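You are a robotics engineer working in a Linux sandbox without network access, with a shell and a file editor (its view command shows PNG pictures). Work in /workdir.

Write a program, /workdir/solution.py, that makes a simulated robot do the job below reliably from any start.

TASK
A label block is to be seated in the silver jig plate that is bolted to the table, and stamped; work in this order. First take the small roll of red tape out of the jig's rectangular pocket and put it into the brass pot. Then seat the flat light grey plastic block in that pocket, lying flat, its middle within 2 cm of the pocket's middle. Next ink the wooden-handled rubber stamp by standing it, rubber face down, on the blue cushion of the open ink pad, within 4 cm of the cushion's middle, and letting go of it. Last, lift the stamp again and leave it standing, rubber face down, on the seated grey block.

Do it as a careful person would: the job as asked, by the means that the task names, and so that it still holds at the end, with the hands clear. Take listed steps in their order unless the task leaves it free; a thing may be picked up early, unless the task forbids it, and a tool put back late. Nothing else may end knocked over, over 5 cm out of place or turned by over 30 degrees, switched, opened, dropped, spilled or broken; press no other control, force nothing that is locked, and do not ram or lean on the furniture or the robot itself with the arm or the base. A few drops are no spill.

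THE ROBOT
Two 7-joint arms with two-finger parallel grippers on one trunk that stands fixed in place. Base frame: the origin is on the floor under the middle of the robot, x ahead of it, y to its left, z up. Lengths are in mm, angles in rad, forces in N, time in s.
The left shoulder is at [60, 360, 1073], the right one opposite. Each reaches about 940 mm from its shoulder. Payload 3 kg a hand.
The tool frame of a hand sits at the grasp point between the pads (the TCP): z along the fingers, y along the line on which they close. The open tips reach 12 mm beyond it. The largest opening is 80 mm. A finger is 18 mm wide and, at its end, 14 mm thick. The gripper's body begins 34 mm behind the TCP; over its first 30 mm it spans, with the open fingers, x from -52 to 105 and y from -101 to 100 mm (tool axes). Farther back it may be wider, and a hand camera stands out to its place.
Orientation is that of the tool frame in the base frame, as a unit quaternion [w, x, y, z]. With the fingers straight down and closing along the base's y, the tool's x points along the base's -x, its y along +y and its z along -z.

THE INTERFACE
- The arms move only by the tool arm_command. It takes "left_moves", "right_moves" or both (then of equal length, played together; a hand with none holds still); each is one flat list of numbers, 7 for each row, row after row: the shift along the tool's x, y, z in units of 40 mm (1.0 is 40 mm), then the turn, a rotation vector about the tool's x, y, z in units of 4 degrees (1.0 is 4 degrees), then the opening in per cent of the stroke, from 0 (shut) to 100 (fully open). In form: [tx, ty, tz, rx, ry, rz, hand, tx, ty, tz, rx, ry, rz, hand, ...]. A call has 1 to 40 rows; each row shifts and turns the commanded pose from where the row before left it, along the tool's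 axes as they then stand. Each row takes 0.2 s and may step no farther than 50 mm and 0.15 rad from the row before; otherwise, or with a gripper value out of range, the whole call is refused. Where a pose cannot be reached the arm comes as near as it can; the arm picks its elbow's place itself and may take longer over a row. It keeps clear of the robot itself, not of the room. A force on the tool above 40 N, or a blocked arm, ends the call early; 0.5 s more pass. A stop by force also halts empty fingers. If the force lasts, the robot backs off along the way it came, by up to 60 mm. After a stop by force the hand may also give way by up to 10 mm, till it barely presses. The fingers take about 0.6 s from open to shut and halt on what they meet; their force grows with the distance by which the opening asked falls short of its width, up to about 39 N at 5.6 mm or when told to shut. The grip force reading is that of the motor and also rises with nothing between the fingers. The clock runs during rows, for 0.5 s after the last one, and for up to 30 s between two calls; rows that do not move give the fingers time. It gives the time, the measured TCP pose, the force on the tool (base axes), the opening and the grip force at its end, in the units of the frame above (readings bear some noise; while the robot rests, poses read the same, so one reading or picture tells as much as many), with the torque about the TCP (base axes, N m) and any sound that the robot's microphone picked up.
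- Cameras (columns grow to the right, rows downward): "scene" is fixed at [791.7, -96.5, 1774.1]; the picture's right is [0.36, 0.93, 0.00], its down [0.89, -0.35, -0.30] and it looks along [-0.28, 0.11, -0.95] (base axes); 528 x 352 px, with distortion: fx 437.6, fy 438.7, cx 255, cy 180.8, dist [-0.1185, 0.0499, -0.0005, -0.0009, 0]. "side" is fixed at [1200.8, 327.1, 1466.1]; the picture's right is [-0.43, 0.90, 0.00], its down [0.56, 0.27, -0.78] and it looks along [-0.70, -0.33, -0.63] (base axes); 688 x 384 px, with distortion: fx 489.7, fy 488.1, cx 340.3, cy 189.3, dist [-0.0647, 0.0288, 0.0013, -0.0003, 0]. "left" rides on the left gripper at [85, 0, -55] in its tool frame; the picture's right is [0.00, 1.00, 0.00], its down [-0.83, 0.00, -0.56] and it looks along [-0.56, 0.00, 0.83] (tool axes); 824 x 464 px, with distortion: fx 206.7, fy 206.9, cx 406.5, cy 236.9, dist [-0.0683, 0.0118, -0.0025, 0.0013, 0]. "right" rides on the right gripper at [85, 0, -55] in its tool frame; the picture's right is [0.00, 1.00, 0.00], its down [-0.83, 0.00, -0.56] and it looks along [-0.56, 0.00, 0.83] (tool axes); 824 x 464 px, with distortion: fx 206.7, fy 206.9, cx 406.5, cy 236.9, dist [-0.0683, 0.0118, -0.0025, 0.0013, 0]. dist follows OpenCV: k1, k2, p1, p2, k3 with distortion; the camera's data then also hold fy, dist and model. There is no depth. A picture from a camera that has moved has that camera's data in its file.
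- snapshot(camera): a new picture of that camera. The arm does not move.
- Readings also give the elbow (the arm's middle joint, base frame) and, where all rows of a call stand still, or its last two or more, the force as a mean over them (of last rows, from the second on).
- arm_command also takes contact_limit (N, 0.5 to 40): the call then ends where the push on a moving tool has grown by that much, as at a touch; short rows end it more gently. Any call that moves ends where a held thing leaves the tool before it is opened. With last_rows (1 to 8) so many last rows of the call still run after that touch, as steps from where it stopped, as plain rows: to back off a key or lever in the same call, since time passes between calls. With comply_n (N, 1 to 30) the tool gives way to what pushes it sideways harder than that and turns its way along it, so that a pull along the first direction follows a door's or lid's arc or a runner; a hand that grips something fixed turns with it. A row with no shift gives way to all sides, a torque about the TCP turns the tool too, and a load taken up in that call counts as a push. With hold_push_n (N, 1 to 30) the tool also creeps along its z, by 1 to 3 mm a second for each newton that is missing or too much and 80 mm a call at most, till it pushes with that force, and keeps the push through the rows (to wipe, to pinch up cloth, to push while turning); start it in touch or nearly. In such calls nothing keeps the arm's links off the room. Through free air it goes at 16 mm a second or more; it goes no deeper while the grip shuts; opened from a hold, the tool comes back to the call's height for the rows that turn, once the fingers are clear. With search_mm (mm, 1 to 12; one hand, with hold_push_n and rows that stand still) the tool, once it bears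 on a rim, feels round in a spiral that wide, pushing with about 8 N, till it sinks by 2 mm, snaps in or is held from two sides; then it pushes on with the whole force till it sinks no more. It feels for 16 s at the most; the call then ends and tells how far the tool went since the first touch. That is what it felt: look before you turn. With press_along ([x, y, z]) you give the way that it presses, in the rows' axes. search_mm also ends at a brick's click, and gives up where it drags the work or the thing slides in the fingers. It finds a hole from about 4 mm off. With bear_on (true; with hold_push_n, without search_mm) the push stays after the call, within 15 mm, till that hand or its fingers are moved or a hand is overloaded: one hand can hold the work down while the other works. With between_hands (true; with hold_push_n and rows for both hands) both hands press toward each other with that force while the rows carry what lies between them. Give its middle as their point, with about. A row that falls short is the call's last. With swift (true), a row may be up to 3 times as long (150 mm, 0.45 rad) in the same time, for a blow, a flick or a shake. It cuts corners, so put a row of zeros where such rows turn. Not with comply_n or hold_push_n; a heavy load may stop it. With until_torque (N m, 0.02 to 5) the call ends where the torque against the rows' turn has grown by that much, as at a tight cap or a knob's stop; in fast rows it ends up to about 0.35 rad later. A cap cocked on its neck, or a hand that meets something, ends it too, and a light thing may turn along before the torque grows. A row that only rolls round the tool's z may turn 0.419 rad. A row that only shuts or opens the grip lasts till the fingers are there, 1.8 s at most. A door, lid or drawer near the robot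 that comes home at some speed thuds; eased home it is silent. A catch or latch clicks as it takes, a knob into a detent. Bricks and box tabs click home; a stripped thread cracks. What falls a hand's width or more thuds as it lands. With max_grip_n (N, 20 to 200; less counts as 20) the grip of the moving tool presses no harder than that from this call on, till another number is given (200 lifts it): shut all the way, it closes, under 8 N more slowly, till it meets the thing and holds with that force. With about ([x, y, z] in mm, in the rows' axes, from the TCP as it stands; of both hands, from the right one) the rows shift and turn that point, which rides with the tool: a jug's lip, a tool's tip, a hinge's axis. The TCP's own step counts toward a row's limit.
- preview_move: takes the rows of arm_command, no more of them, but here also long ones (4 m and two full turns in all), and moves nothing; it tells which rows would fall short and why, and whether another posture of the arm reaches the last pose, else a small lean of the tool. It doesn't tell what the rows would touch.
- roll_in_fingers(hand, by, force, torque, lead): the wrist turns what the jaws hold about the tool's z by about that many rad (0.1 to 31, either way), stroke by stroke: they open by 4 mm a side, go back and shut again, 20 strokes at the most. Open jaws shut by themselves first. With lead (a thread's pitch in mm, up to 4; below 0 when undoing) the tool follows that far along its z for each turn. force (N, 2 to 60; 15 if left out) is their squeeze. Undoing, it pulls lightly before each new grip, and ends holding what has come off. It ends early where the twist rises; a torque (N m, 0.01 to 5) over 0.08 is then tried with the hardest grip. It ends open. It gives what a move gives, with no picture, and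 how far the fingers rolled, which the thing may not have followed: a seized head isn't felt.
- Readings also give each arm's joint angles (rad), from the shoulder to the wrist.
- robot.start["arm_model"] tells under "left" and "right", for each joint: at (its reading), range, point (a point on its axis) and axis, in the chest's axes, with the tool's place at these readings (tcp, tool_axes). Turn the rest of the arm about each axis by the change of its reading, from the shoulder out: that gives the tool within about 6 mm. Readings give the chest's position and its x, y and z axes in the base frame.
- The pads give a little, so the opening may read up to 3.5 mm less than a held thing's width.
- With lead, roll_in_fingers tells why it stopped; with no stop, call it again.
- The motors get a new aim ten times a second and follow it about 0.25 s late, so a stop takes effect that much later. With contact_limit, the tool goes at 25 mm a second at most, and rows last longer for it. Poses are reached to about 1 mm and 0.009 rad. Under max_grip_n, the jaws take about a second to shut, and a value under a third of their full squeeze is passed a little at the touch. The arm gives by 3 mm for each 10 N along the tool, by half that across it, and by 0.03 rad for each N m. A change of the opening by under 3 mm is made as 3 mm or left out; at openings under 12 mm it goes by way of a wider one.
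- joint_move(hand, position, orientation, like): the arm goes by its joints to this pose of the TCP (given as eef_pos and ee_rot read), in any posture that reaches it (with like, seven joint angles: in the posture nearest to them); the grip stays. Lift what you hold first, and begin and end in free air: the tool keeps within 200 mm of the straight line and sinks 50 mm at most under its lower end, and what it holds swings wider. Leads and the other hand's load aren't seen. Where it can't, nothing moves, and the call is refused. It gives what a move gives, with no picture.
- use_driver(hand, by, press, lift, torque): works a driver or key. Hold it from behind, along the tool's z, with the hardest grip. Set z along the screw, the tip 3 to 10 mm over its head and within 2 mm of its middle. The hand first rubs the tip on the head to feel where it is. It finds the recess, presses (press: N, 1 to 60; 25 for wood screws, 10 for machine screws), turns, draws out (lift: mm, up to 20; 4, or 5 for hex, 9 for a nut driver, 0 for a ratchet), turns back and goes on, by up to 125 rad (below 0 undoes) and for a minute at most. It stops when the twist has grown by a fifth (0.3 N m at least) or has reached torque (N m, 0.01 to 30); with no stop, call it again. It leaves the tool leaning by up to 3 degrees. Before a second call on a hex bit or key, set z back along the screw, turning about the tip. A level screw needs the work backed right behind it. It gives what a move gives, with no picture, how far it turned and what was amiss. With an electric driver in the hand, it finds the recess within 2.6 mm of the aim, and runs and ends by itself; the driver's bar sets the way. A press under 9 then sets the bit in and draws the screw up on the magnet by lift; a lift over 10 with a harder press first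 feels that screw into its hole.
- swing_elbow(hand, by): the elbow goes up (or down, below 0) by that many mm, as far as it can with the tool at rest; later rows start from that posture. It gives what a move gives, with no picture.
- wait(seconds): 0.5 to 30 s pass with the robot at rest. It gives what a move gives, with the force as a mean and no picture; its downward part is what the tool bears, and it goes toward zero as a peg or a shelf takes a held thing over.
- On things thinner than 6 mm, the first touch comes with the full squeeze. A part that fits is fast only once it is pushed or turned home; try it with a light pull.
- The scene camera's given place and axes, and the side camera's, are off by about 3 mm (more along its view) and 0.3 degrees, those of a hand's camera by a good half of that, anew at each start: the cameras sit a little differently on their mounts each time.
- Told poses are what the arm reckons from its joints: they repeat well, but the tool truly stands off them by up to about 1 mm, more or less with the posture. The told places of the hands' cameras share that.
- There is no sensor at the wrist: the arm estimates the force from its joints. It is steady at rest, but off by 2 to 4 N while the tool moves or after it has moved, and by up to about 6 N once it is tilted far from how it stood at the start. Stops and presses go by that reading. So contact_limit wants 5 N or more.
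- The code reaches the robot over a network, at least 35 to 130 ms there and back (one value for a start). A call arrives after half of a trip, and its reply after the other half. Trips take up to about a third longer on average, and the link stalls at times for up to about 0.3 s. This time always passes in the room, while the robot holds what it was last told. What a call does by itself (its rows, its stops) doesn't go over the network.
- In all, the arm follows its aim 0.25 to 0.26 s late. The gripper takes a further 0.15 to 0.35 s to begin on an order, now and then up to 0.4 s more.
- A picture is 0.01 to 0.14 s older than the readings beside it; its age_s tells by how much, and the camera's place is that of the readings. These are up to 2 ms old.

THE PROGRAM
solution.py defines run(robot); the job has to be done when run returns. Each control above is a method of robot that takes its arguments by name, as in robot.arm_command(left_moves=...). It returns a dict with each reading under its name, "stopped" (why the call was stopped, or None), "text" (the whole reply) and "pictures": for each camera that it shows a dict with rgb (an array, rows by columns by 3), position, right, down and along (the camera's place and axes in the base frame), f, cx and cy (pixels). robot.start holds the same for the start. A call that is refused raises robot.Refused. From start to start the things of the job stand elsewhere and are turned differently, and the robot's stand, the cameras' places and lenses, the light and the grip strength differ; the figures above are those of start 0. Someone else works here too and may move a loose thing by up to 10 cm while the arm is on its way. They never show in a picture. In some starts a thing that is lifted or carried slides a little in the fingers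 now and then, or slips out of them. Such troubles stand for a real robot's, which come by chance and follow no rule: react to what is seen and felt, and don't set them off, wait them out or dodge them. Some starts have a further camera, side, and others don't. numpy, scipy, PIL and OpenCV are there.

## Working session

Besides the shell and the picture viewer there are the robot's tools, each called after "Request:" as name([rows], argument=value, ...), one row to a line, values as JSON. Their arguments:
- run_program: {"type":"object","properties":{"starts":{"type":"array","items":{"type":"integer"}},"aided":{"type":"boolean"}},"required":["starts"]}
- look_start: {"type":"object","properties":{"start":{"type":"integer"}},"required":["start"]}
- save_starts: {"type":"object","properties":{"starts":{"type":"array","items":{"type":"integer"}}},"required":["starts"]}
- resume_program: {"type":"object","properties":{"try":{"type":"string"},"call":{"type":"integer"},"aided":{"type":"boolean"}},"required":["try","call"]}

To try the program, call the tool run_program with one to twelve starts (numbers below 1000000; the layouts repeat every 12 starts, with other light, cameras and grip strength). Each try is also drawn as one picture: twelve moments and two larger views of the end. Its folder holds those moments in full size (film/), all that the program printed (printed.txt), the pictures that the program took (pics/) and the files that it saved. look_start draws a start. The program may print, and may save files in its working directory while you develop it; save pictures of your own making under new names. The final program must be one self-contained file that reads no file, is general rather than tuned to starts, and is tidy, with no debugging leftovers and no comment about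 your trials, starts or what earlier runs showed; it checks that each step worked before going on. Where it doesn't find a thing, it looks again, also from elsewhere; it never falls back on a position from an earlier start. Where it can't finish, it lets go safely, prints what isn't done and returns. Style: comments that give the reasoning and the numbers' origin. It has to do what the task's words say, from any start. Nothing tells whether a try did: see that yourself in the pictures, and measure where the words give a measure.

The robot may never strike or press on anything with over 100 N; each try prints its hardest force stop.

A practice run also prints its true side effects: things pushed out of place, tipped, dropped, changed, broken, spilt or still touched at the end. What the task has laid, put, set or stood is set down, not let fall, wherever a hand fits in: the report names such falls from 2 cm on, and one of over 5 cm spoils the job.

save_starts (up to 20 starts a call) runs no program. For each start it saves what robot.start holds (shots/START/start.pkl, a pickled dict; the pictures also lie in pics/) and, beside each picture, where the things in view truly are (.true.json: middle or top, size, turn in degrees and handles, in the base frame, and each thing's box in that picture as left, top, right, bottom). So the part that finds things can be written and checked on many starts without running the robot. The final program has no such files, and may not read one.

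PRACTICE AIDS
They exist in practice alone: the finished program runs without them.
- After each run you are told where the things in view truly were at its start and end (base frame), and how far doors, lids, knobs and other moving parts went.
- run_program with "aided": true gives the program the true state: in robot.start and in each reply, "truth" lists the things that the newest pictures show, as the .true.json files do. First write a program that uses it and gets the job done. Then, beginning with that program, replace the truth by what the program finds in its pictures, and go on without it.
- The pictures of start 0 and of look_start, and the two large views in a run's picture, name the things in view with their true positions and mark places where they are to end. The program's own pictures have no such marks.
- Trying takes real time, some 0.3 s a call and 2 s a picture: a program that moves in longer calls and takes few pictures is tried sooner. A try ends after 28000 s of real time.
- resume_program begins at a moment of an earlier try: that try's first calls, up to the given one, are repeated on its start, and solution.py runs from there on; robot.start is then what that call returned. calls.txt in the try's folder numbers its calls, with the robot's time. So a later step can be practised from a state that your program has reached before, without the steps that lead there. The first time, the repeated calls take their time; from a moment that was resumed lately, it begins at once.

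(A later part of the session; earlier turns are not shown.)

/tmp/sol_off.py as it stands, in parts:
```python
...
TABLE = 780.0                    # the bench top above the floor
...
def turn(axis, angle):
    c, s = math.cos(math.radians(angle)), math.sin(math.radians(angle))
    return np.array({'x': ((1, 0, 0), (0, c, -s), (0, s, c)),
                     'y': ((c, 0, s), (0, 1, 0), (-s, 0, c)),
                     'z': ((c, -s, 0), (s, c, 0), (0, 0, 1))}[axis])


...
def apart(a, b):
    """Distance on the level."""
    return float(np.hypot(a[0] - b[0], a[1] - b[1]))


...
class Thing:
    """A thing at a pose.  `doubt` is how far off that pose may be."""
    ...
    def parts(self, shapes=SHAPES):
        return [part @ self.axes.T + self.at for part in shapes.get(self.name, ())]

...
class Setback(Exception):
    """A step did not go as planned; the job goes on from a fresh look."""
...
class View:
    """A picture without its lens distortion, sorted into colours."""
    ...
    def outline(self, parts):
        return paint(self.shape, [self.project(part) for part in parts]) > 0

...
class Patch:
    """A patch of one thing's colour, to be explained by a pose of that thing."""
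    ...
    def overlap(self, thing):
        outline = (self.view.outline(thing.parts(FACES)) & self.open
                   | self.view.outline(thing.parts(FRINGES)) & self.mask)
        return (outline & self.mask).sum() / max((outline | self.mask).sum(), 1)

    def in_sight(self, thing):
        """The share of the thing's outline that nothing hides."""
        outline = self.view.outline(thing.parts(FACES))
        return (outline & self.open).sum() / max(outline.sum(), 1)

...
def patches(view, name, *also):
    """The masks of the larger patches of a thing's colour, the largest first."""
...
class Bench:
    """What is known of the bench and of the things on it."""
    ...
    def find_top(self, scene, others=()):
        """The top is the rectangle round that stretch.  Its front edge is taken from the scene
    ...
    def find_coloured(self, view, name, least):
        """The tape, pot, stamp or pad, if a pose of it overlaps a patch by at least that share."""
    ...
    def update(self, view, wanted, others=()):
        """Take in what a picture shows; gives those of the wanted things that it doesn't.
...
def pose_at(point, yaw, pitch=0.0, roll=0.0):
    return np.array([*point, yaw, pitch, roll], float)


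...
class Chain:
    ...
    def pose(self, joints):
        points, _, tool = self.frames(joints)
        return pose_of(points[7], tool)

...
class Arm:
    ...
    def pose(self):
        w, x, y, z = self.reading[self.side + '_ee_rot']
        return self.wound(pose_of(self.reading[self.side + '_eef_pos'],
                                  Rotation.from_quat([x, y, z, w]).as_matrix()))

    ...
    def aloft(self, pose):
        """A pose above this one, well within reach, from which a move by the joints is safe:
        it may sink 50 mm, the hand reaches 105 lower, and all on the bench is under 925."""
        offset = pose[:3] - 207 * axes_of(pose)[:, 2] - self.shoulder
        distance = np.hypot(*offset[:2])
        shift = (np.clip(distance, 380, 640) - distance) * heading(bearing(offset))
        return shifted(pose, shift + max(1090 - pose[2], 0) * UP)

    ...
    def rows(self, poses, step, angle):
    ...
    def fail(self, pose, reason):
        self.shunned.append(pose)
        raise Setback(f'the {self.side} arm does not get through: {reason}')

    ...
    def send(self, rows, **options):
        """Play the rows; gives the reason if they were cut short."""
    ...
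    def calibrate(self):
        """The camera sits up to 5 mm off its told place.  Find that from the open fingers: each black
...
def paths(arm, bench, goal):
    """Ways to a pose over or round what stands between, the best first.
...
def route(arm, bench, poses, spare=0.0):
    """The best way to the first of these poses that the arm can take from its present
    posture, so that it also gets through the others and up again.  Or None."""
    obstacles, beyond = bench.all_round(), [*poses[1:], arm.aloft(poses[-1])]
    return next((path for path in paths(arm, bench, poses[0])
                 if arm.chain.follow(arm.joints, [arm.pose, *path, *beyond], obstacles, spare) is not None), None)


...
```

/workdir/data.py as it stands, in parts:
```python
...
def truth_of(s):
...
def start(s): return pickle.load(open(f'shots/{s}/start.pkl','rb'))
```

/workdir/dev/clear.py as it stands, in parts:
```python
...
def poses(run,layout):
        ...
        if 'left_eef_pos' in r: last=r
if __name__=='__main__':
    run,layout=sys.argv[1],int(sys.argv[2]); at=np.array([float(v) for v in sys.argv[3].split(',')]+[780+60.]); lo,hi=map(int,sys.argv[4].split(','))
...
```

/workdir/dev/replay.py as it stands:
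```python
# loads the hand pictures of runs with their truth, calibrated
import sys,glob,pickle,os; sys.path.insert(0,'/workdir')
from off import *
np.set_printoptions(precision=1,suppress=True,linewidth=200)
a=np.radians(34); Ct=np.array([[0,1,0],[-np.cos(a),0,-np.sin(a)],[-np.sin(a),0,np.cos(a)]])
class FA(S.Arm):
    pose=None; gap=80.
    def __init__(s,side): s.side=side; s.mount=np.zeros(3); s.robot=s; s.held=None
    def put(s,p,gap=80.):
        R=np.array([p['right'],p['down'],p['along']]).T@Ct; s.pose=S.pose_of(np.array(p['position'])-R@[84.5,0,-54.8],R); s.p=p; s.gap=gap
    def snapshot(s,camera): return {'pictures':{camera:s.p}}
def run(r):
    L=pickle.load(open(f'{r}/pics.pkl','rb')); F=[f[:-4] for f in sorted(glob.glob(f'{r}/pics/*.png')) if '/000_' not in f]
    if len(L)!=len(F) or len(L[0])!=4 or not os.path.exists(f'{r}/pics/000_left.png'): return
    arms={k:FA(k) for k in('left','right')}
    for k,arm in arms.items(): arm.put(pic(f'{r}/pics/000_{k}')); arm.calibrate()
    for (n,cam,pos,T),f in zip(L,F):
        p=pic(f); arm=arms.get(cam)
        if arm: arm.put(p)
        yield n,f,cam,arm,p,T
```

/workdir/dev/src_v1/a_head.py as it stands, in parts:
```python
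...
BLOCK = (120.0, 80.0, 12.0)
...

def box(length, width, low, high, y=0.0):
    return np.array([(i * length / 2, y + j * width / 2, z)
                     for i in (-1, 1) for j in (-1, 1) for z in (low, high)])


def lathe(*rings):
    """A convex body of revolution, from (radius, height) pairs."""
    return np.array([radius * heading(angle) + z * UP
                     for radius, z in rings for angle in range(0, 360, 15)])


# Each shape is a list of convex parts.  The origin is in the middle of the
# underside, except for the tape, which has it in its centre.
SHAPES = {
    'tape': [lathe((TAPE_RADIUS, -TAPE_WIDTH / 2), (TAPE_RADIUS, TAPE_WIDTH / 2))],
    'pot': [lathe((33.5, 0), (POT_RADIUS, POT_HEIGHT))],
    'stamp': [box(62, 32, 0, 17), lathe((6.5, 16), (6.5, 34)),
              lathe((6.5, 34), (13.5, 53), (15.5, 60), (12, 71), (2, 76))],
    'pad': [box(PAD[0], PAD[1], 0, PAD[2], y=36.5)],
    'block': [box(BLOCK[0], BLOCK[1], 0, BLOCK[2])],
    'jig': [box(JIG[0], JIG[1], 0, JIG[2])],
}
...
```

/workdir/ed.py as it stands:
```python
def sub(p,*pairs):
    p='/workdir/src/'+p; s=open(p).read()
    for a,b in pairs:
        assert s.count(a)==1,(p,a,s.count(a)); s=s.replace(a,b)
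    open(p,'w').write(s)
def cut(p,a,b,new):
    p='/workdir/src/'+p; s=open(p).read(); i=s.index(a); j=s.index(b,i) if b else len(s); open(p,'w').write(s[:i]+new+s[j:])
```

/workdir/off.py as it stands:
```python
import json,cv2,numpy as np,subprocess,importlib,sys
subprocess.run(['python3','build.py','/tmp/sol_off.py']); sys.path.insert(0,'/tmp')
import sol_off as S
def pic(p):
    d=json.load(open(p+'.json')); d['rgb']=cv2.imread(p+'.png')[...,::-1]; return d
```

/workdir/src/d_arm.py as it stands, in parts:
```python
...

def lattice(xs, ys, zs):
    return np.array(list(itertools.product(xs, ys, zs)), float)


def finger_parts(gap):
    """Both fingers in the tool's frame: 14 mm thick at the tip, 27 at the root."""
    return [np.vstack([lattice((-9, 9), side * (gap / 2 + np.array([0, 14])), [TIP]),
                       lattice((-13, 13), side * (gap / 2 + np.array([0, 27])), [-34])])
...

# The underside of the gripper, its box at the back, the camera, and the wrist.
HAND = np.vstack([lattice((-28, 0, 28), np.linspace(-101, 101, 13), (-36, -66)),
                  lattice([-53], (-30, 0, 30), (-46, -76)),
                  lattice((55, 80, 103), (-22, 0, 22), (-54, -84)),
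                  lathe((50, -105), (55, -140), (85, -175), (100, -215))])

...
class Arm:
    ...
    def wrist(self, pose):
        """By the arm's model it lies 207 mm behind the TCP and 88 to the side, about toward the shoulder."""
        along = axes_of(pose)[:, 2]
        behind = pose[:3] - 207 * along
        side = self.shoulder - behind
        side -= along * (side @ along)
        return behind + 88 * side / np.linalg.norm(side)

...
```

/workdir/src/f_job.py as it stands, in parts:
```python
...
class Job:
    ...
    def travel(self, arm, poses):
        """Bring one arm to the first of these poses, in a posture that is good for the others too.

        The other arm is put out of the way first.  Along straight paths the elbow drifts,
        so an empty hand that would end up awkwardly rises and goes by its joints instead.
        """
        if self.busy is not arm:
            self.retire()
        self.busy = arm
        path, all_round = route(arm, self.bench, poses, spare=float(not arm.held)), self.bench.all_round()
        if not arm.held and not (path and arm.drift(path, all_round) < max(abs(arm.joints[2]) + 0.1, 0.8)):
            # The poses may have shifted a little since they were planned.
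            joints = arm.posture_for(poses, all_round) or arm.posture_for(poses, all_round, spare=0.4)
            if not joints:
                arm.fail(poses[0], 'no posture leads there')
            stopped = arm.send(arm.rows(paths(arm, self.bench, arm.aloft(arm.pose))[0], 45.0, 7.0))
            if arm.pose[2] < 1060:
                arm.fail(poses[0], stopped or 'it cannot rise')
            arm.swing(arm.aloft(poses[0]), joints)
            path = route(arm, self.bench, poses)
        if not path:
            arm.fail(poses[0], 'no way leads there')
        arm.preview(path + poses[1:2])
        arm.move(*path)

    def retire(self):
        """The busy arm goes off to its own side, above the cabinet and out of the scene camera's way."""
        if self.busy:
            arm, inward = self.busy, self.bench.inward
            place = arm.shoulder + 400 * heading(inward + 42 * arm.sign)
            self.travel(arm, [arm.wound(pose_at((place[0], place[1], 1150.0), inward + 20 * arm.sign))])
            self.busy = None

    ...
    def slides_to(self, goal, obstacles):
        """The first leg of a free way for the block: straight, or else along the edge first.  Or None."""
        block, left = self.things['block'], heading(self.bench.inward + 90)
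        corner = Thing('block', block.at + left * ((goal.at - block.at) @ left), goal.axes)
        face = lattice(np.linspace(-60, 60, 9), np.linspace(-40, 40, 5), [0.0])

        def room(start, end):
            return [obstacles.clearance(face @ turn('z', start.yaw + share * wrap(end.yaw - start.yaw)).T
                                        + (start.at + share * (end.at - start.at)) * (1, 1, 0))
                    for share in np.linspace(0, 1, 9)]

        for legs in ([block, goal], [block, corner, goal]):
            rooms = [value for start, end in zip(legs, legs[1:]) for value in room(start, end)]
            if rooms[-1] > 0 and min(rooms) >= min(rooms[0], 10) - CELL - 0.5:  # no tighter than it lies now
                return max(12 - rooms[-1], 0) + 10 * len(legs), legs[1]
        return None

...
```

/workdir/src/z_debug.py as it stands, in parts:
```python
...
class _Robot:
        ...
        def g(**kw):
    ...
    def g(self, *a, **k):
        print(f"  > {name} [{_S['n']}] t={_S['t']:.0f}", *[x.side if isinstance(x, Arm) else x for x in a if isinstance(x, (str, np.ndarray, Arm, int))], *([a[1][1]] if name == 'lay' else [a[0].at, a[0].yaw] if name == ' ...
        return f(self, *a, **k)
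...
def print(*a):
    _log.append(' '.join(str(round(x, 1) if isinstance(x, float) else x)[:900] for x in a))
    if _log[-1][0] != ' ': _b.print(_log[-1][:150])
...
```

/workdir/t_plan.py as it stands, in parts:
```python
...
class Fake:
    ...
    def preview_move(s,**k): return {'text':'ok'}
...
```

View /tmp/a.png

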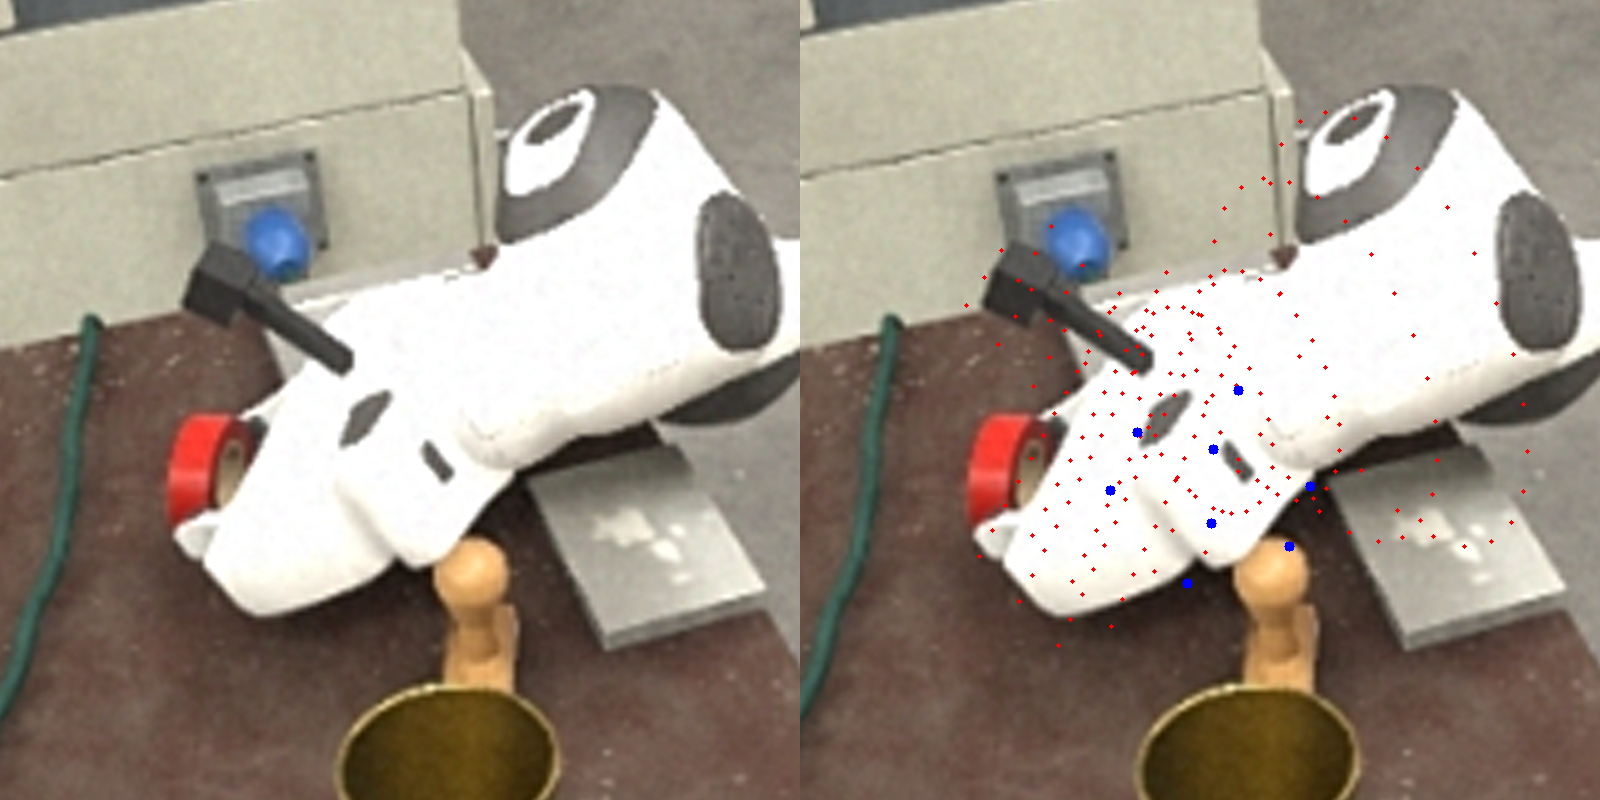

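```bash
cd /workdir; python3 - <<'E'
from ed import sub
sub('d_arm.py',
("""def lattice(xs, ys, zs):
    return np.array(list(itertools.product(xs, ys, zs)), float)


""",""),
("""# The underside of the gripper, its box at the back, the camera, and the wrist.
""","""# The underside of the gripper, its box at the back, the camera, the flange's socket, and the wrist.
"""),
("""                  lathe((50, -105)""","""                  lattice((-28, 0, 28), (-92, -70, 70, 92), (-92, -115, -138)),
                  lathe((50, -105)"""))
sub('a_head.py',
("""def box(length, width, low, high, y=0.0):
    return np.array([(i * length / 2, y + j * width / 2, z)
                     for i in (-1, 1) for j in (-1, 1) for z in (low, high)])
""","""def lattice(xs, ys, zs):
    return np.array(list(itertools.product(xs, ys, zs)), float)


def box(length, width, low, high, y=0.0):
    return lattice((-length / 2, length / 2), (y - width / 2, y + width / 2), (low, high))
"""),
("""# underside, except for the tape, which has it in its centre.
""","""# underside, except for the tape, which has it in its centre.  What is carried
# has its points so close together that no other thing fits between them.
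"""),
("""    'block': [box(BLOCK[0], BLOCK[1], 0, BLOCK[2])],
""","""    'block': [lattice(np.linspace(-0.5, 0.5, 7) * BLOCK[0], np.linspace(-0.5, 0.5, 5) * BLOCK[1], (0, BLOCK[2]))],
"""))
sub('f_job.py',
("""        face = lattice(np.linspace(-60, 60, 9), np.linspace(-40, 40, 5), [0.0])
""","""        face = SHAPES['block'][0] * (1, 1, 0)
"""))
E
cat > dev/x_probe.py <<'E'
def run(robot):
    for k in ('right_eef_pos','right_ee_rot','right_joint angles','right_elbow'): _b.print(k, robot.start[k])
    st = dict(robot.start)
    r = robot.preview_move(right_moves=[0,0,-2,0,0,0,100]*2); _b.print(r['text'][:700])
    r = robot.snapshot(camera='scene')
E
python3 build.py solution.py src/z_debug.py dev/x_probe.py; sed -n 110,119p runs/022_start14/calls.txt | tr '\n' ';'; python3 -c "
import data,numpy as np
print(np.round(data.start(2)['arm_model']['right']['range'],2).tolist())"
```

```text
110 194.5 s arm_command;111 195.7 s arm_command;112 196.8 s arm_command;113 198.4 s arm_command;114 199.8 s arm_command;115 202.2 s arm_command;116 203.2 s arm_command;117 204.4 s arm_command;118 205.5 s arm_command;119 206.5 s arm_command;[[-2.86, 2.86], [-1.73, 1.73], [-2.86, 2.86], [0.1, 3.04], [-2.86, 2.86], [-0.58, 3.12], [-3.65, 2.08]]
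```

Request:
resume_program(try="022_start14", call=115)

```text
start 14: the program ran to its end; ended at 202 s after 2 calls; force stops 0; side effects: none; picture: runs/024_start14/film.png
truly, at the start (base frame, mm): insulating tape middle [667.0, -285.0, 799.0], turned 95.0 degrees; brass oil pot middle [808.0, -105.0, 820.0], turned -163.0 degrees; plastic test coupon middle [619.0, 90.0, 786.0], turned -90.0 degrees; pocket of the coupon jig top [660.0, -300.0, 790.0], turned -90.0 degrees; rubber stamp middle [754.0, 98.0, 819.0], turned -101.0 degrees; ink pad top [687.0, 263.0, 794.0], turned 67.0 degrees; ink pad middle [653.0, 277.0, 788.0], turned 67.0 degrees; spindle tool middle [899.0, 273.0, 849.0], turned 43.0 degrees; spindle shaft middle [878.0, 500.0, 854.0], turned to 0.0 degrees (shut 0.0, open 360.0); drill bit collet middle [878.0, 543.0, 854.0], turned 88.0 degrees; green start button middle [590.0, -685.0, 873.0], slid to -0.0 (shut 0.0, open 5.0)
truly, at the end (base frame, mm): insulating tape middle [804.0, -105.0, 815.0], turned -179.0 degrees; brass oil pot middle [806.0, -105.0, 820.0], turned -163.0 degrees; plastic test coupon middle [661.0, -299.0, 796.0], turned -90.0 degrees; pocket of the coupon jig top [660.0, -300.0, 790.0], turned -90.0 degrees; rubber stamp middle [754.0, 98.0, 819.0], turned -101.0 degrees; ink pad top [687.0, 263.0, 794.0], turned 67.0 degrees; green start button middle [590.0, -685.0, 873.0], slid to -0.0 (shut 0.0, open 5.0); spindle plug middle [680.0, -584.0, 700.0], turned 180.0 degrees
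truly, parts that move: spindle shaft turns from 0 (shut) to 360 (open) degrees: 0 at the start, 0 to 0 on the way, 0 at the end; green start button slides from 0 (shut) to 5 (open) mm: -0 at the start, -0 to -0 on the way, -0 at the end; red stop button slides from 0 (shut) to 5 (open) mm: -0 at the start, -0 to -0 on the way, -0 at the end; vacuum valve lever turns from 0 (shut) to 90 (open) degrees: 0 at the start, 0 to 0 on the way, 0 at the end; speed dial turns from 0 (shut) to 270 (open) degrees: 90 at the start, 90 to 90 on the way, 90 at the end
right_eef_pos [608.7, -301.0, 1016.4]
right_ee_rot [0.174, -0.684, 0.687, -0.173]
right_joint angles [0.693, 0.3, -0.682, 1.852, -2.864, -0.571, 1.457]
right_elbow [212.0, -301.0, 1356.0]
right hand would fall short: row 1, 2 (row 1: joint 5, 6 at its end (1 is at the shoulder); short by 78.0 mm and 0.0 rad; another posture of the arm reaches the last pose)
```

```bash
cd /workdir; python3 - <<'E'
from ed import sub
sub('f_job.py',
("""            stopped = arm.send(arm.rows(paths(arm, self.bench, arm.aloft(arm.pose))[0], 45.0, 7.0))
            if arm.pose[2] < 1060:
                arm.fail(poses[0], stopped or 'it cannot rise')
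""","""            self.rise(arm)
"""),
("""    def retire(self):
""","""    def rise(self, arm):
        \"\"\"Up to where a move by the joints is safe.  If a joint's stop is in the way, the
        hand rights itself or turns as it goes; failing that, 220 mm over the bench has to do.\"\"\"
        tops = [arm.aloft(pose_at(arm.pose[:3], arm.pose[3] + spin, *lean * arm.pose[4:]))
                for spin, lean in itertools.product((0, 45, -45), (1.0, 0.5, 0.0))]
        path = next(filter(None, (route(arm, self.bench, [top]) for top in tops)), None)
        arm.send(arm.rows(path or paths(arm, self.bench, tops[0])[0], 45.0, 7.0))
        if arm.pose[2] < TABLE + 220:
            raise Setback(f'the {arm.side} arm cannot rise')

    def retire(self):
"""))
E
cat > dev/t_stamp.py <<'E'
import sys; sys.path.insert(0,'/workdir/dev')
from replay import *; import data
def bench(r):
    lay=int(r.split('start')[1])%12; b=S.Bench(); b.find_top(S.View(pic(f'{r}/pics/000_scene'))); T=data.truth_of(lay)
    for n,k in(('pad','cushion'),('jig','jig'),('block','block'),('pot','pot')): b.things[n]=S.Thing(n,(*T[k][:2],780),S.turn('z',T[k][3]),5)
    return b
def view(cam,arm,p):
    return arm.view() if arm else S.View(p)
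if __name__=='__main__':
  out=[]
  for r,ns in(('runs/022_start19',(108,111)),('runs/022_start20',(152,153))):
    b=bench(r); b.things['block']=S.Thing('block',b.things['jig'].at+10*S.UP,b.things['jig'].axes)
    for n,f,cam,arm,p,T in run(r):
        if n in ns:
            v=view(cam,arm,p); im=np.repeat(v.light[...,None],3,2).astype(np.uint8)//2
            for i,m in enumerate(S.patches(v,'stamp')): im[m]=[(0,0,255),(0,255,0),(255,0,0),(0,255,255),(255,0,255),(255,255,0)][i%6]
            th=b.find_coloured(v,'stamp',0.3)
            if th is not None:
                print(n,th.at,th.upright); c,_=cv2.findContours(v.outline(th.parts()).astype(np.uint8),0,1); cv2.drawContours(im,c,-1,(255,255,255),1)
            out.append(cv2.resize(im,(884,524)))
  cv2.imwrite('/tmp/a.png',np.vstack([np.hstack(out[:2]),np.hstack(out[2:])]))
E
python3 dev/t_stamp.py
```

```text
108 [885.4 120.6 780. ] True
111 [721.1  22.8 814.8] False
152 [ 655.2 -250.1  802. ] True
153 [ 930.5 -364.1  780. ] True
```

View /tmp/a.png

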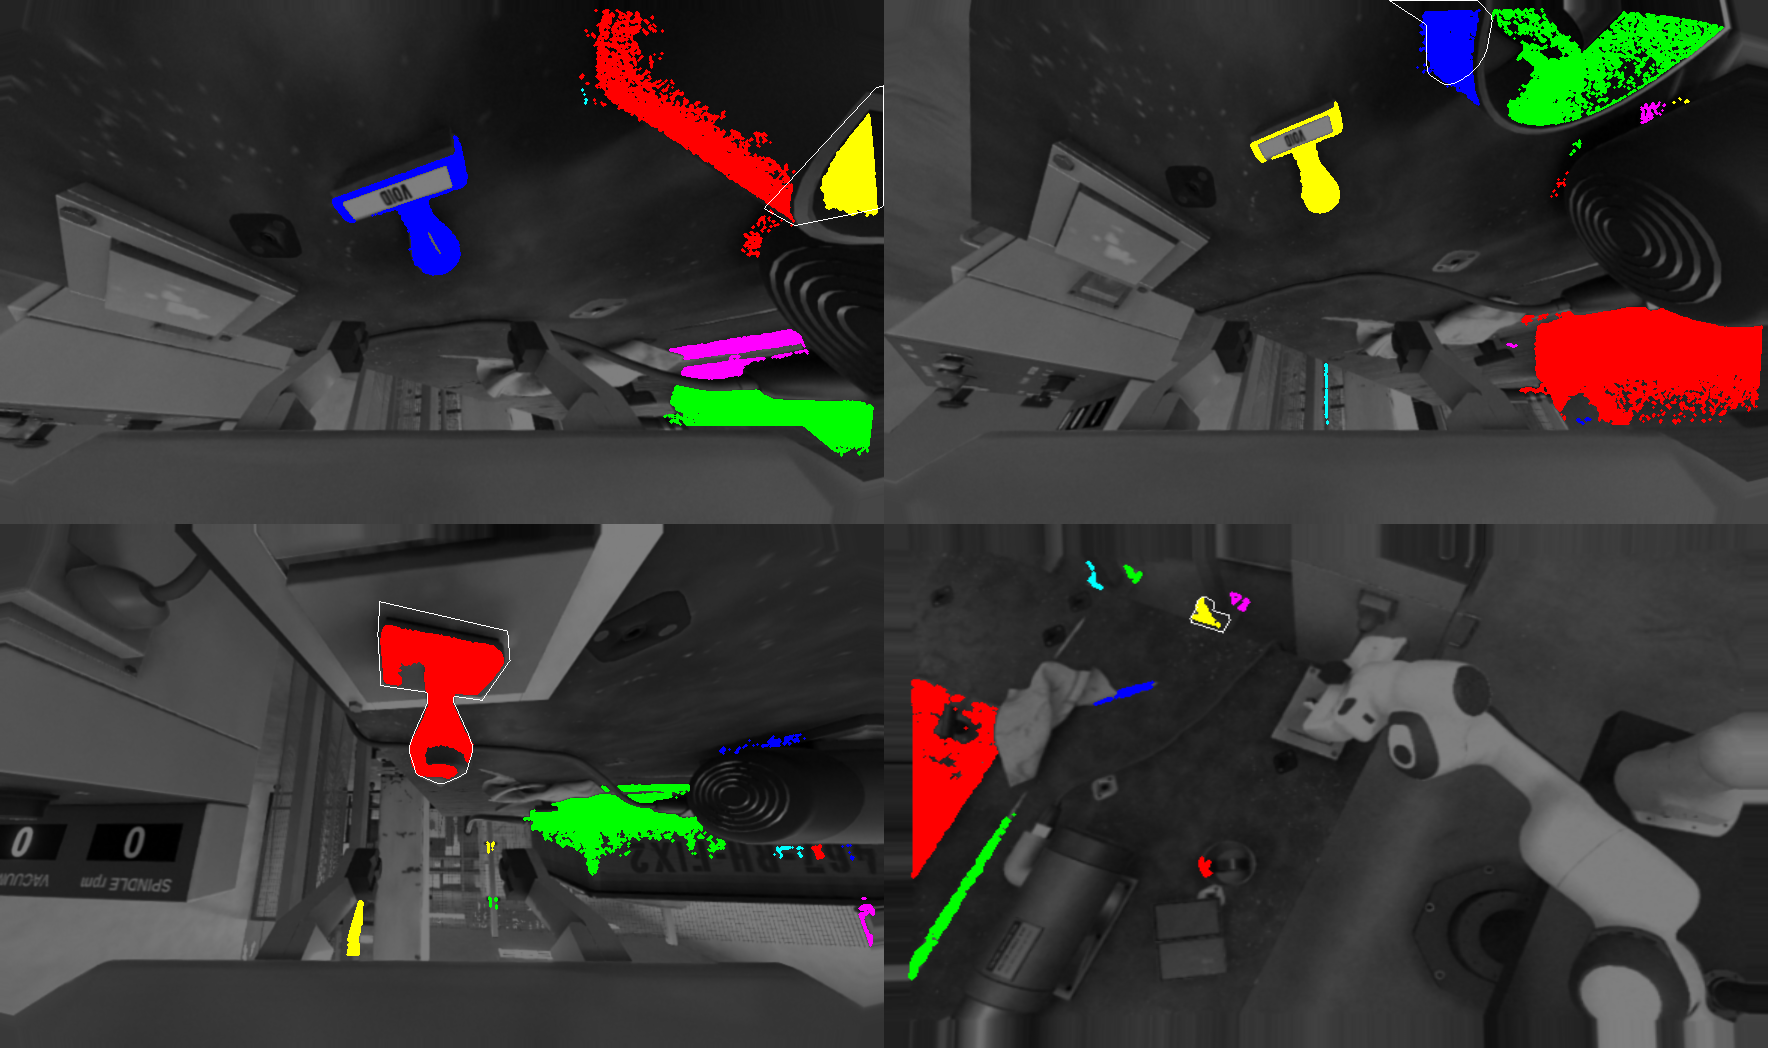

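```bash
cd /workdir; cat > /tmp/q.py <<'E'
import sys; sys.path.insert(0,'/workdir/dev')
from t_stamp import *
ex=S.Patch.explain
def e(s,g,u):
    th,o=ex(s,g,u); print('   patch',np.round(s.middle),s.mask.sum(),'->',th.at,round(th.yaw),th.upright,f'overlap {o:.2f} sight {s.in_sight(th):.2f}'); return th,o
S.Patch.explain=e
for r,ns in(('runs/022_start19',(108,111)),('runs/022_start20',(152,153))):
    b=bench(r); b.things['block']=S.Thing('block',b.things['jig'].at+10*S.UP,b.things['jig'].axes)
    for n,f,cam,arm,p,T in run(r):
        if n in ns:
            print(n,T['stamp']['centre'],T['stamp']['yaw']); b.find_coloured(view(cam,arm,p),'stamp',0.3)
E
python3 /tmp/q.py
```

```text
108 [781.0, -75.0, 796.0] -109.0
   patch [686. 120.] 11791 -> [790.1  40.8 780. ] -148 True overlap 0.58 sight 0.37
   patch [686. 120.] 11791 -> [835.1  92.6 796.5] -41 False overlap 0.41 sight 0.28
   patch [686. 120.] 11791 -> [823.   62.  814.8] 31 False overlap 0.60 sight 0.41
   patch [422. 215.] 4927 -> [763.3 -58.1 780. ] 81 True overlap 0.38 sight 0.92
   patch [422. 215.] 4927 -> [735.4 -55.3 796.5] 68 False overlap 0.56 sight 0.69
   patch [422. 215.] 4927 -> [808.2 -80.8 814.8] -19 False overlap 0.41 sight 0.84
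   patch [853. 174.] 3744 -> [885.4 120.6 780. ] -17 True overlap 0.93 sight 0.69
111 [781.0, -75.0, 796.0] -109.0
   patch [709.  61.] 12711 -> [811.7  76.1 780. ] 178 True overlap 0.72 sight 0.82
   patch [709.  61.] 12711 -> [818.1  74.2 796.5] 157 False overlap 0.70 sight 0.72
   patch [709.  61.] 12711 -> [822.3  67.9 814.8] -107 False overlap 0.69 sight 0.85
   patch [567.  47.] 3860 -> [753.6  38.3 780. ] 3 True overlap 0.71 sight 0.59
   patch [567.  47.] 3860 -> [717.   30.1 796.5] 95 False overlap 0.80 sight 0.68
   patch [567.  47.] 3860 -> [721.1  22.8 814.8] -168 False overlap 0.82 sight 0.70
   patch [427. 165.] 2982 -> [776.2 -63.3 780. ] 140 True overlap 0.53 sight 0.96
   patch [427. 165.] 2982 -> [735.5 -55.5 796.5] 68 False overlap 0.53 sight 0.84
   patch [427. 165.] 2982 -> [810.5 -79.9 814.8] -16 False overlap 0.47 sight 0.91
152 [658.0, -249.0, 841.0] 73.0
   patch [439. 163.] 8942 -> [ 655.2 -250.1  802. ] 72 True overlap 0.83 sight 1.00
   patch [439. 163.] 8942 -> [ 715.1 -262.5  818.5] -108 False overlap 0.45 sight 1.00
   patch [439. 163.] 8942 -> [ 638.  -268.5  836.8] -122 False overlap 0.52 sight 1.00
153 [658.0, -249.0, 841.0] 73.0
   patch [ 47. 296.] 1031 -> [1035.1  414.1  780. ] 148 True overlap 0.15 sight 0.98
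   patch [ 47. 296.] 1031 -> [1043.2  412.5  814.8] 94 False overlap 0.24 sight 1.00
   patch [162. 132.] 211 -> [ 972.  -145.4  780. ] 110 True overlap 0.27 sight 1.00
   patch [162. 132.] 211 -> [ 957.9 -196.6  796.5] 147 False overlap 0.45 sight 1.00
   patch [162. 132.] 211 -> [1003.1 -131.8  814.8] 47 False overlap 0.47 sight 1.00
   patch [213.  71.] 196 -> [ 930.5 -364.1  780. ] 1 True overlap 0.73 sight 0.74
   patch [213.  71.] 196 -> [ 944.3 -420.4  796.5] -177 False overlap 0.45 sight 0.56
   patch [213.  71.] 196 -> [ 961.5 -402.2  814.8] -58 False overlap 0.51 sight 0.84
   patch [213. 269.] 101 -> [690.2 119.1 780. ] 173 True overlap 0.52 sight 0.50
   patch [213. 269.] 101 -> [698.7  58.6 796.5] 174 False overlap 0.47 sight 0.57
   patch [213. 269.] 101 -> [716.6 122.9 814.8] 2 False overlap 0.54 sight 0.43
```

```bash
cd /workdir; cat > /tmp/q.py <<'E'
import sys; sys.path.insert(0,'/workdir/dev')
from t_stamp import *
out=[]
for r,ns in(('runs/022_start19',(108,111,105,145,150)),):
    b=bench(r)
    for n,f,cam,arm,p,T in run(r):
        if n in ns:
            v=view(cam,arm,p); t=T['stamp']; best=None
            for flip in(0,180):
                ax=S.turn('z',t['yaw']+flip)@S.turn('x',91); th=S.Thing('stamp',np.array(t['centre'])-39*ax[:,2],ax)
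                o=v.outline(th.parts()); m=max(S.patches(v,'stamp'),key=lambda m:(m&o).sum()); P=S.Patch(v,'stamp',m)
                if best is None or P.overlap(th)>best[0]: best=(P.overlap(th),th,P)
            o,th,P=best; print(n,o,th.at)
            im=np.repeat(v.light[...,None],3,2).astype(np.uint8); im[P.mask,2]=255; im[~P.open,0]=200
            y,x=np.round(P.middle[::-1]).astype(int); im=cv2.resize(im,None,fx=2,fy=2,interpolation=0)
            for parts,col in((S.FACES,(0,255,0)),(S.FRINGES,(0,255,255))):
                c,_=cv2.findContours(cv2.resize(v.outline(th.parts(parts)).astype(np.uint8),None,fx=2,fy=2),0,1); cv2.drawContours(im,c,-1,col,1)
            im=cv2.copyMakeBorder(im,200,200,200,200,0); out.append(im[2*y:2*y+400,2*x:2*x+400])
cv2.imwrite('/tmp/a.png',np.hstack(out))
E
python3 /tmp/q.py
```

```text
105 0.8590551181102363 [744.1 -62.3 796.7]
108 0.5641624497210328 [744.1 -62.3 796.7]
111 0.6170714454138175 [744.1 -62.3 796.7]
145 0.7775564409030544 [686.   52.8 796.7]
150 0.7878284923928077 [686.   52.8 796.7]
```

View /tmp/a.png

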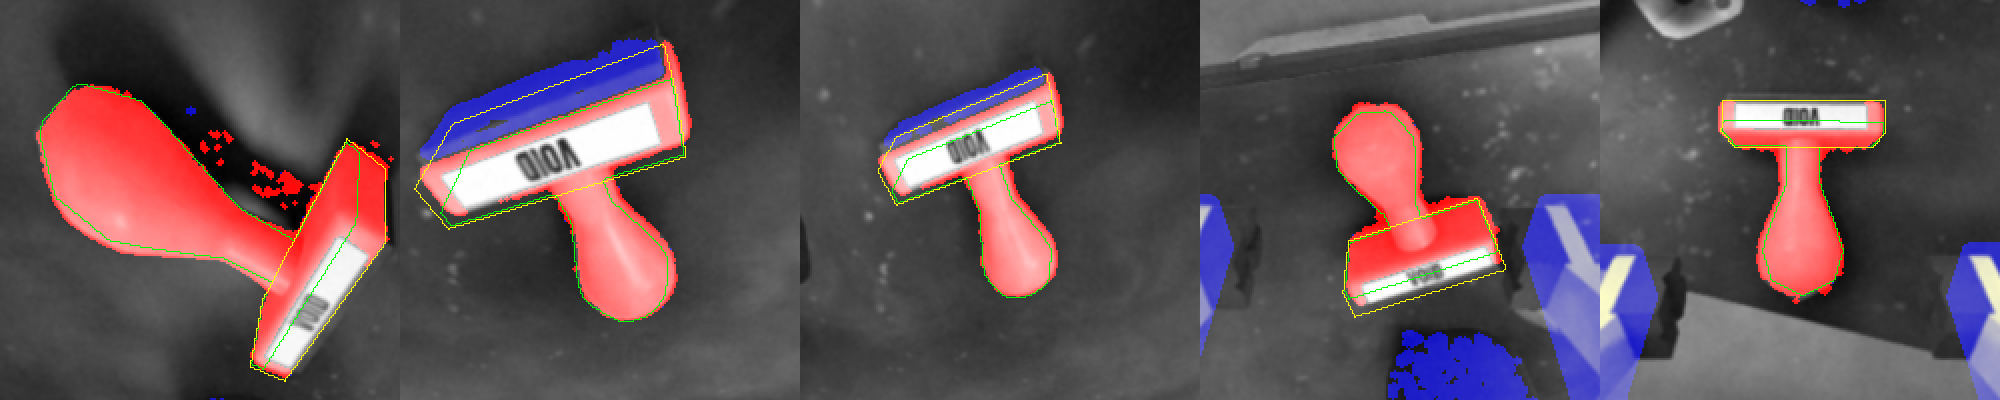

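```bash
cd /workdir; cat > /tmp/q.py <<'E'
import sys; sys.path.insert(0,'/workdir/dev')
from t_stamp import *
ex=S.Patch.explain
def e(s,g,u):
    th,o=ex(s,g,u)
    if th.upright: print('   ->',g[0].at,th.at,round(th.yaw),f'overlap {o:.2f} sight {s.in_sight(th):.2f}')
    return th,o
S.Patch.explain=e
r='runs/022_start20'; b=bench(r); b.things['block']=S.Thing('block',b.things['jig'].at+10*S.UP,b.things['jig'].axes)
for n,f,cam,arm,p,T in run(r):
    if n==8: print(arm.mount); arm.mount=np.zeros(3); arm.calibrate(); print(arm.mount)
    if n==152:
        for gap in(80,60):
            arm.gap=gap; v=arm.view(); b.find_coloured(v,'stamp',0.65)
E
python3 /tmp/q.py; grep -n "see\[" runs/022_start20/log.txt | tail -22 | head -12
```

```text
   -> [ 630.6 -248.6  802. ] [ 655.2 -250.1  802. ] 72 overlap 0.83 sight 1.00
   -> [ 630.6 -248.6  802. ] [ 655.2 -250.1  802. ] 72 overlap 0.83 sight 1.00
28:    see[44] | pot e[ 1.  -0.1] ±7
31:    see[49] | tape e[-2.  -0.1] ±6 LYING
32:    see[52] | jig e[-0.  0.] 0.1d ±6
33:    see[55] | block e[-0.1 -0.4] 0.0d ±6
35:    see[58] | block e[-0.3 -0. ] -0.3d ±5
39:    see[67] | block e[-0.   0.3] -0.5d ±6
49:    see[96]
52:    see[104] | stamp e[ 1.  -0.3] -0.3d ±5
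60:    see[118]
62:    see[121] | stamp e[0.1 0.5] -1.1d ±5
67:    see[129] | pad e[-3.9  1.6] -0.0d ±5
70:    see[134] | stamp e[-1.7  0.4] -0.7d ±6
```

```bash
cd /workdir; cat > dev/t_reg.py <<'E'
# regression of find_coloured on the pictures of runs: t_reg.py 'runs/02[12]_*'
import sys,re,time; sys.path.insert(0,'/workdir/dev')
from t_stamp import *
E={}; t0=time.time(); cnt=0
for r in sorted(glob.glob(sys.argv[1])):
    want={}
    for l in open(r+'/log.txt'):
        m=re.match(r'\s+see\[(\d+)\]',l)
        if m and int(m[1])<200: want.setdefault(int(m[1]),set()).update(re.findall(r'tape|stamp|pot|pad',l))
    b=bench(r); last={}
    for n,f,cam,arm,p,T in run(r):
        last.update({k:t for k,t in T.items() if t})
        for k in('block','pot'):
            if k in last: c=np.array(last[k]['centre']); b.things[k]=S.Thing(k,c-[0,0,6 if k=='block' else 40],S.turn('z',last[k]['yaw']),5)
        b.things.pop('tape',None); b.things.pop('stamp',None)
        if 'tape' in last and S.apart(last['tape']['centre'],b.things['pot'].at)<20 and last['tape']['centre'][2]<830: b.things['tape']=S.Thing('tape',last['tape']['centre'],S.turn('x',90))
        if not want.get(n): continue
        v=view(cam,arm,p)
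        for k in want[n]:
            t=T[k]
            if not t: continue
            keep=b.things.get(k)
            if k in('tape','stamp'): b.things[k]=S.Thing(k,t['centre'],S.turn('x',90*(t['tilt']>45 and t['tilt']<135)))
            th=b.find_coloured(v,k,0.65); cnt+=1
            if keep is None: b.things.pop(k,None)
            else: b.things[k]=keep
            c=np.array(t.get('centre',t.get('top')))
            e=S.apart(th.at+th.axes@[0,0,39 if k=='stamp' else 0],c) if th else 999
            E.setdefault((k,cam=='scene'),[]).append(min(e,20))
            if e>(10 if cam=='scene' else 5): print(r[5:],n,cam,k,round(e,1),th and (th.at,th.upright))
print({k:(len(v),round(np.mean(v),2)) for k,v in sorted(E.items())},round((time.time()-t0)/cnt,2))
E
export OMP_NUM_THREADS=1; python3 dev/t_reg.py 'runs/021_*' > /tmp/r1.txt & sleep 3; python3 dev/t_reg.py 'runs/022_*'; wait; cat /tmp/r1.txt
```

```text
022_start12 12 left tape 999 None
022_start12 12 left pad 5.0 (array([630.4, 289.9, 780. ]), np.True_)
022_start12 118 left pad 5.8 (array([632.8, 282.6, 780. ]), np.True_)
022_start13 12 left tape 999 None
022_start13 12 left pad 7.6 (array([612.5, 312.8, 780. ]), np.True_)
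022_start13 12 left pot 5.0 (array([809. ,  12.5, 780. ]), np.True_)
022_start14 12 left stamp 6.0 (array([758.6,  94.1, 780. ]), np.True_)
022_start14 12 left tape 999 None
022_start14 12 left pot 5.8 (array([ 812.6, -108.6,  780. ]), np.True_)
022_start15 12 left stamp 7.3 (array([776. ,  32.4, 780. ]), np.True_)
022_start15 12 left tape 999 None
022_start16 12 left tape 999 None
022_start16 12 left pad 6.7 (array([705.3, 307.8, 780. ]), np.True_)
022_start16 124 right stamp 999 None
022_start16 125 scene stamp 10.9 (array([893.4,  -0.2, 780. ]), np.True_)
022_start17 12 left pot 5.7 (array([ 529.6, -477.5,  780. ]), np.True_)
022_start18 12 left tape 999 None
022_start18 122 left pad 5.1 (array([666.1, 447.3, 780. ]), np.True_)
022_start19 12 left tape 999 None
022_start19 12 left pad 7.2 (array([702.5, 195.2, 780. ]), np.True_)
022_start19 108 right stamp 221.8 (array([885.4, 120.6, 780. ]), np.True_)
022_start19 109 scene stamp 999 None
022_start19 111 right stamp 108.2 (array([721.1,  22.8, 814.8]), np.False_)
022_start19 121 right stamp 999 None
022_start19 122 scene stamp 999 None
022_start19 124 right stamp 110.0 (array([719.7,  26.4, 814.8]), np.False_)
022_start20 12 left tape 999 None
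022_start20 12 left pad 7.8 (array([688.4, 221.9, 780. ]), np.True_)
022_start20 12 left pot 5.6 (array([665.1, 102.7, 780. ]), np.True_)
022_start20 129 left pad 5.1 (array([691. , 221.2, 780. ]), np.True_)
022_start20 153 scene stamp 295.8 (array([ 930.5, -364.1,  780. ]), np.True_)
022_start20 162 right stamp 999 None
022_start21 12 left tape 999 None
022_start21 124 left pad 6.7 (array([655.5, 275.3, 780. ]), np.True_)
022_start22 12 left stamp 10.0 (array([878.9,  11.9, 780. ]), np.True_)
022_start22 12 left tape 999 None
022_start22 116 left pad 6.3 (array([655.1, 352.3, 780. ]), np.True_)
022_start22 122 left pad 6.1 (array([667. , 348.7, 780. ]), np.True_)
022_start22 125 left pad 6.0 (array([655.6, 352.5, 780. ]), np.True_)
022_start23 12 left tape 999 None
022_start23 12 left pad 6.7 (array([641.3, 276.9, 780. ]), np.True_)
{('pad', False): (26, np.float64(4.98)), ('pad', True): (4, np.float64(4.59)), ('pot', False): (25, np.float64(2.29)), ('pot', True): (10, np.float64(4.8)), ('stamp', False): (73, np.float64(3.54)), ('stamp', True): (11, np.float64(9.46)), ('tape', False): (64, np.float64(4.76)), ('tape', True): (2, np.float64(5.77))} 0.2
021_start0 12 left tape 999 None
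021_start1 12 left tape 999 None
021_start1 12 left stamp 5.8 (array([741.8, 153.6, 780. ]), np.True_)
021_start1 12 left pot 5.8 (array([819.3,   9.7, 780. ]), np.True_)
021_start1 111 left pad 5.3 (array([621.7, 318. , 780. ]), np.True_)
021_start10 12 left tape 999 None
021_start10 130 left pad 5.1 (array([655.9, 350.4, 780. ]), np.True_)
021_start11 12 left tape 999 None
021_start11 12 left stamp 10.0 (array([879.1, -17. , 780. ]), np.True_)
021_start2 12 left tape 999 None
021_start2 12 left stamp 8.4 (array([758.6,  91. , 780. ]), np.True_)
021_start2 12 left pot 10.1 (array([ 812.8, -113.9,  780. ]), np.True_)
021_start2 13 scene pad 11.7 (array([682.3, 251.9, 780. ]), np.True_)
021_start2 111 left pad 5.9 (array([680.6, 260.6, 780. ]), np.True_)
021_start3 12 left tape 999 None
021_start4 12 left tape 999 None
021_start4 12 left stamp 5.1 (array([886.6, -14.1, 780. ]), np.True_)
021_start4 12 left pad 7.5 (array([704.5, 306.7, 780. ]), np.True_)
021_start4 139 left pad 5.3 (array([708.4, 311. , 780. ]), np.True_)
021_start5 12 left tape 7.0 (array([ 257. , -602. ,  799.5]), np.True_)
021_start5 12 left pad 5.7 (array([ 557.8, -183.7,  780. ]), np.True_)
021_start6 12 left tape 999 None
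021_start7 12 left tape 999 None
021_start7 12 left pad 6.0 (array([703.2, 193.6, 780. ]), np.True_)
021_start7 135 right pad 5.5 (array([703.6, 190.6, 780. ]), np.True_)
021_start8 12 left tape 999 None
021_start9 12 left tape 999 None
021_start9 12 left stamp 5.8 (array([736.6, -79.9, 780. ]), np.True_)
021_start9 12 left pad 9.0 (array([653.4, 276.7, 780. ]), np.True_)
021_start9 12 left pot 7.3 (array([708.4, 134.1, 780. ]), np.True_)
021_start9 112 left pad 7.5 (array([654.5, 274.2, 780. ]), np.True_)
{('pad', False): (23, np.float64(4.78)), ('pad', True): (11, np.float64(4.18)), ('pot', False): (25, np.float64(2.58)), ('pot', True): (13, np.float64(3.2)), ('stamp', False): (61, np.float64(2.09)), ('stamp', True): (5, np.float64(4.57)), ('tape', False): (69, np.float64(4.57)), ('tape', True): (9, np.float64(4.56))} 0.17
```

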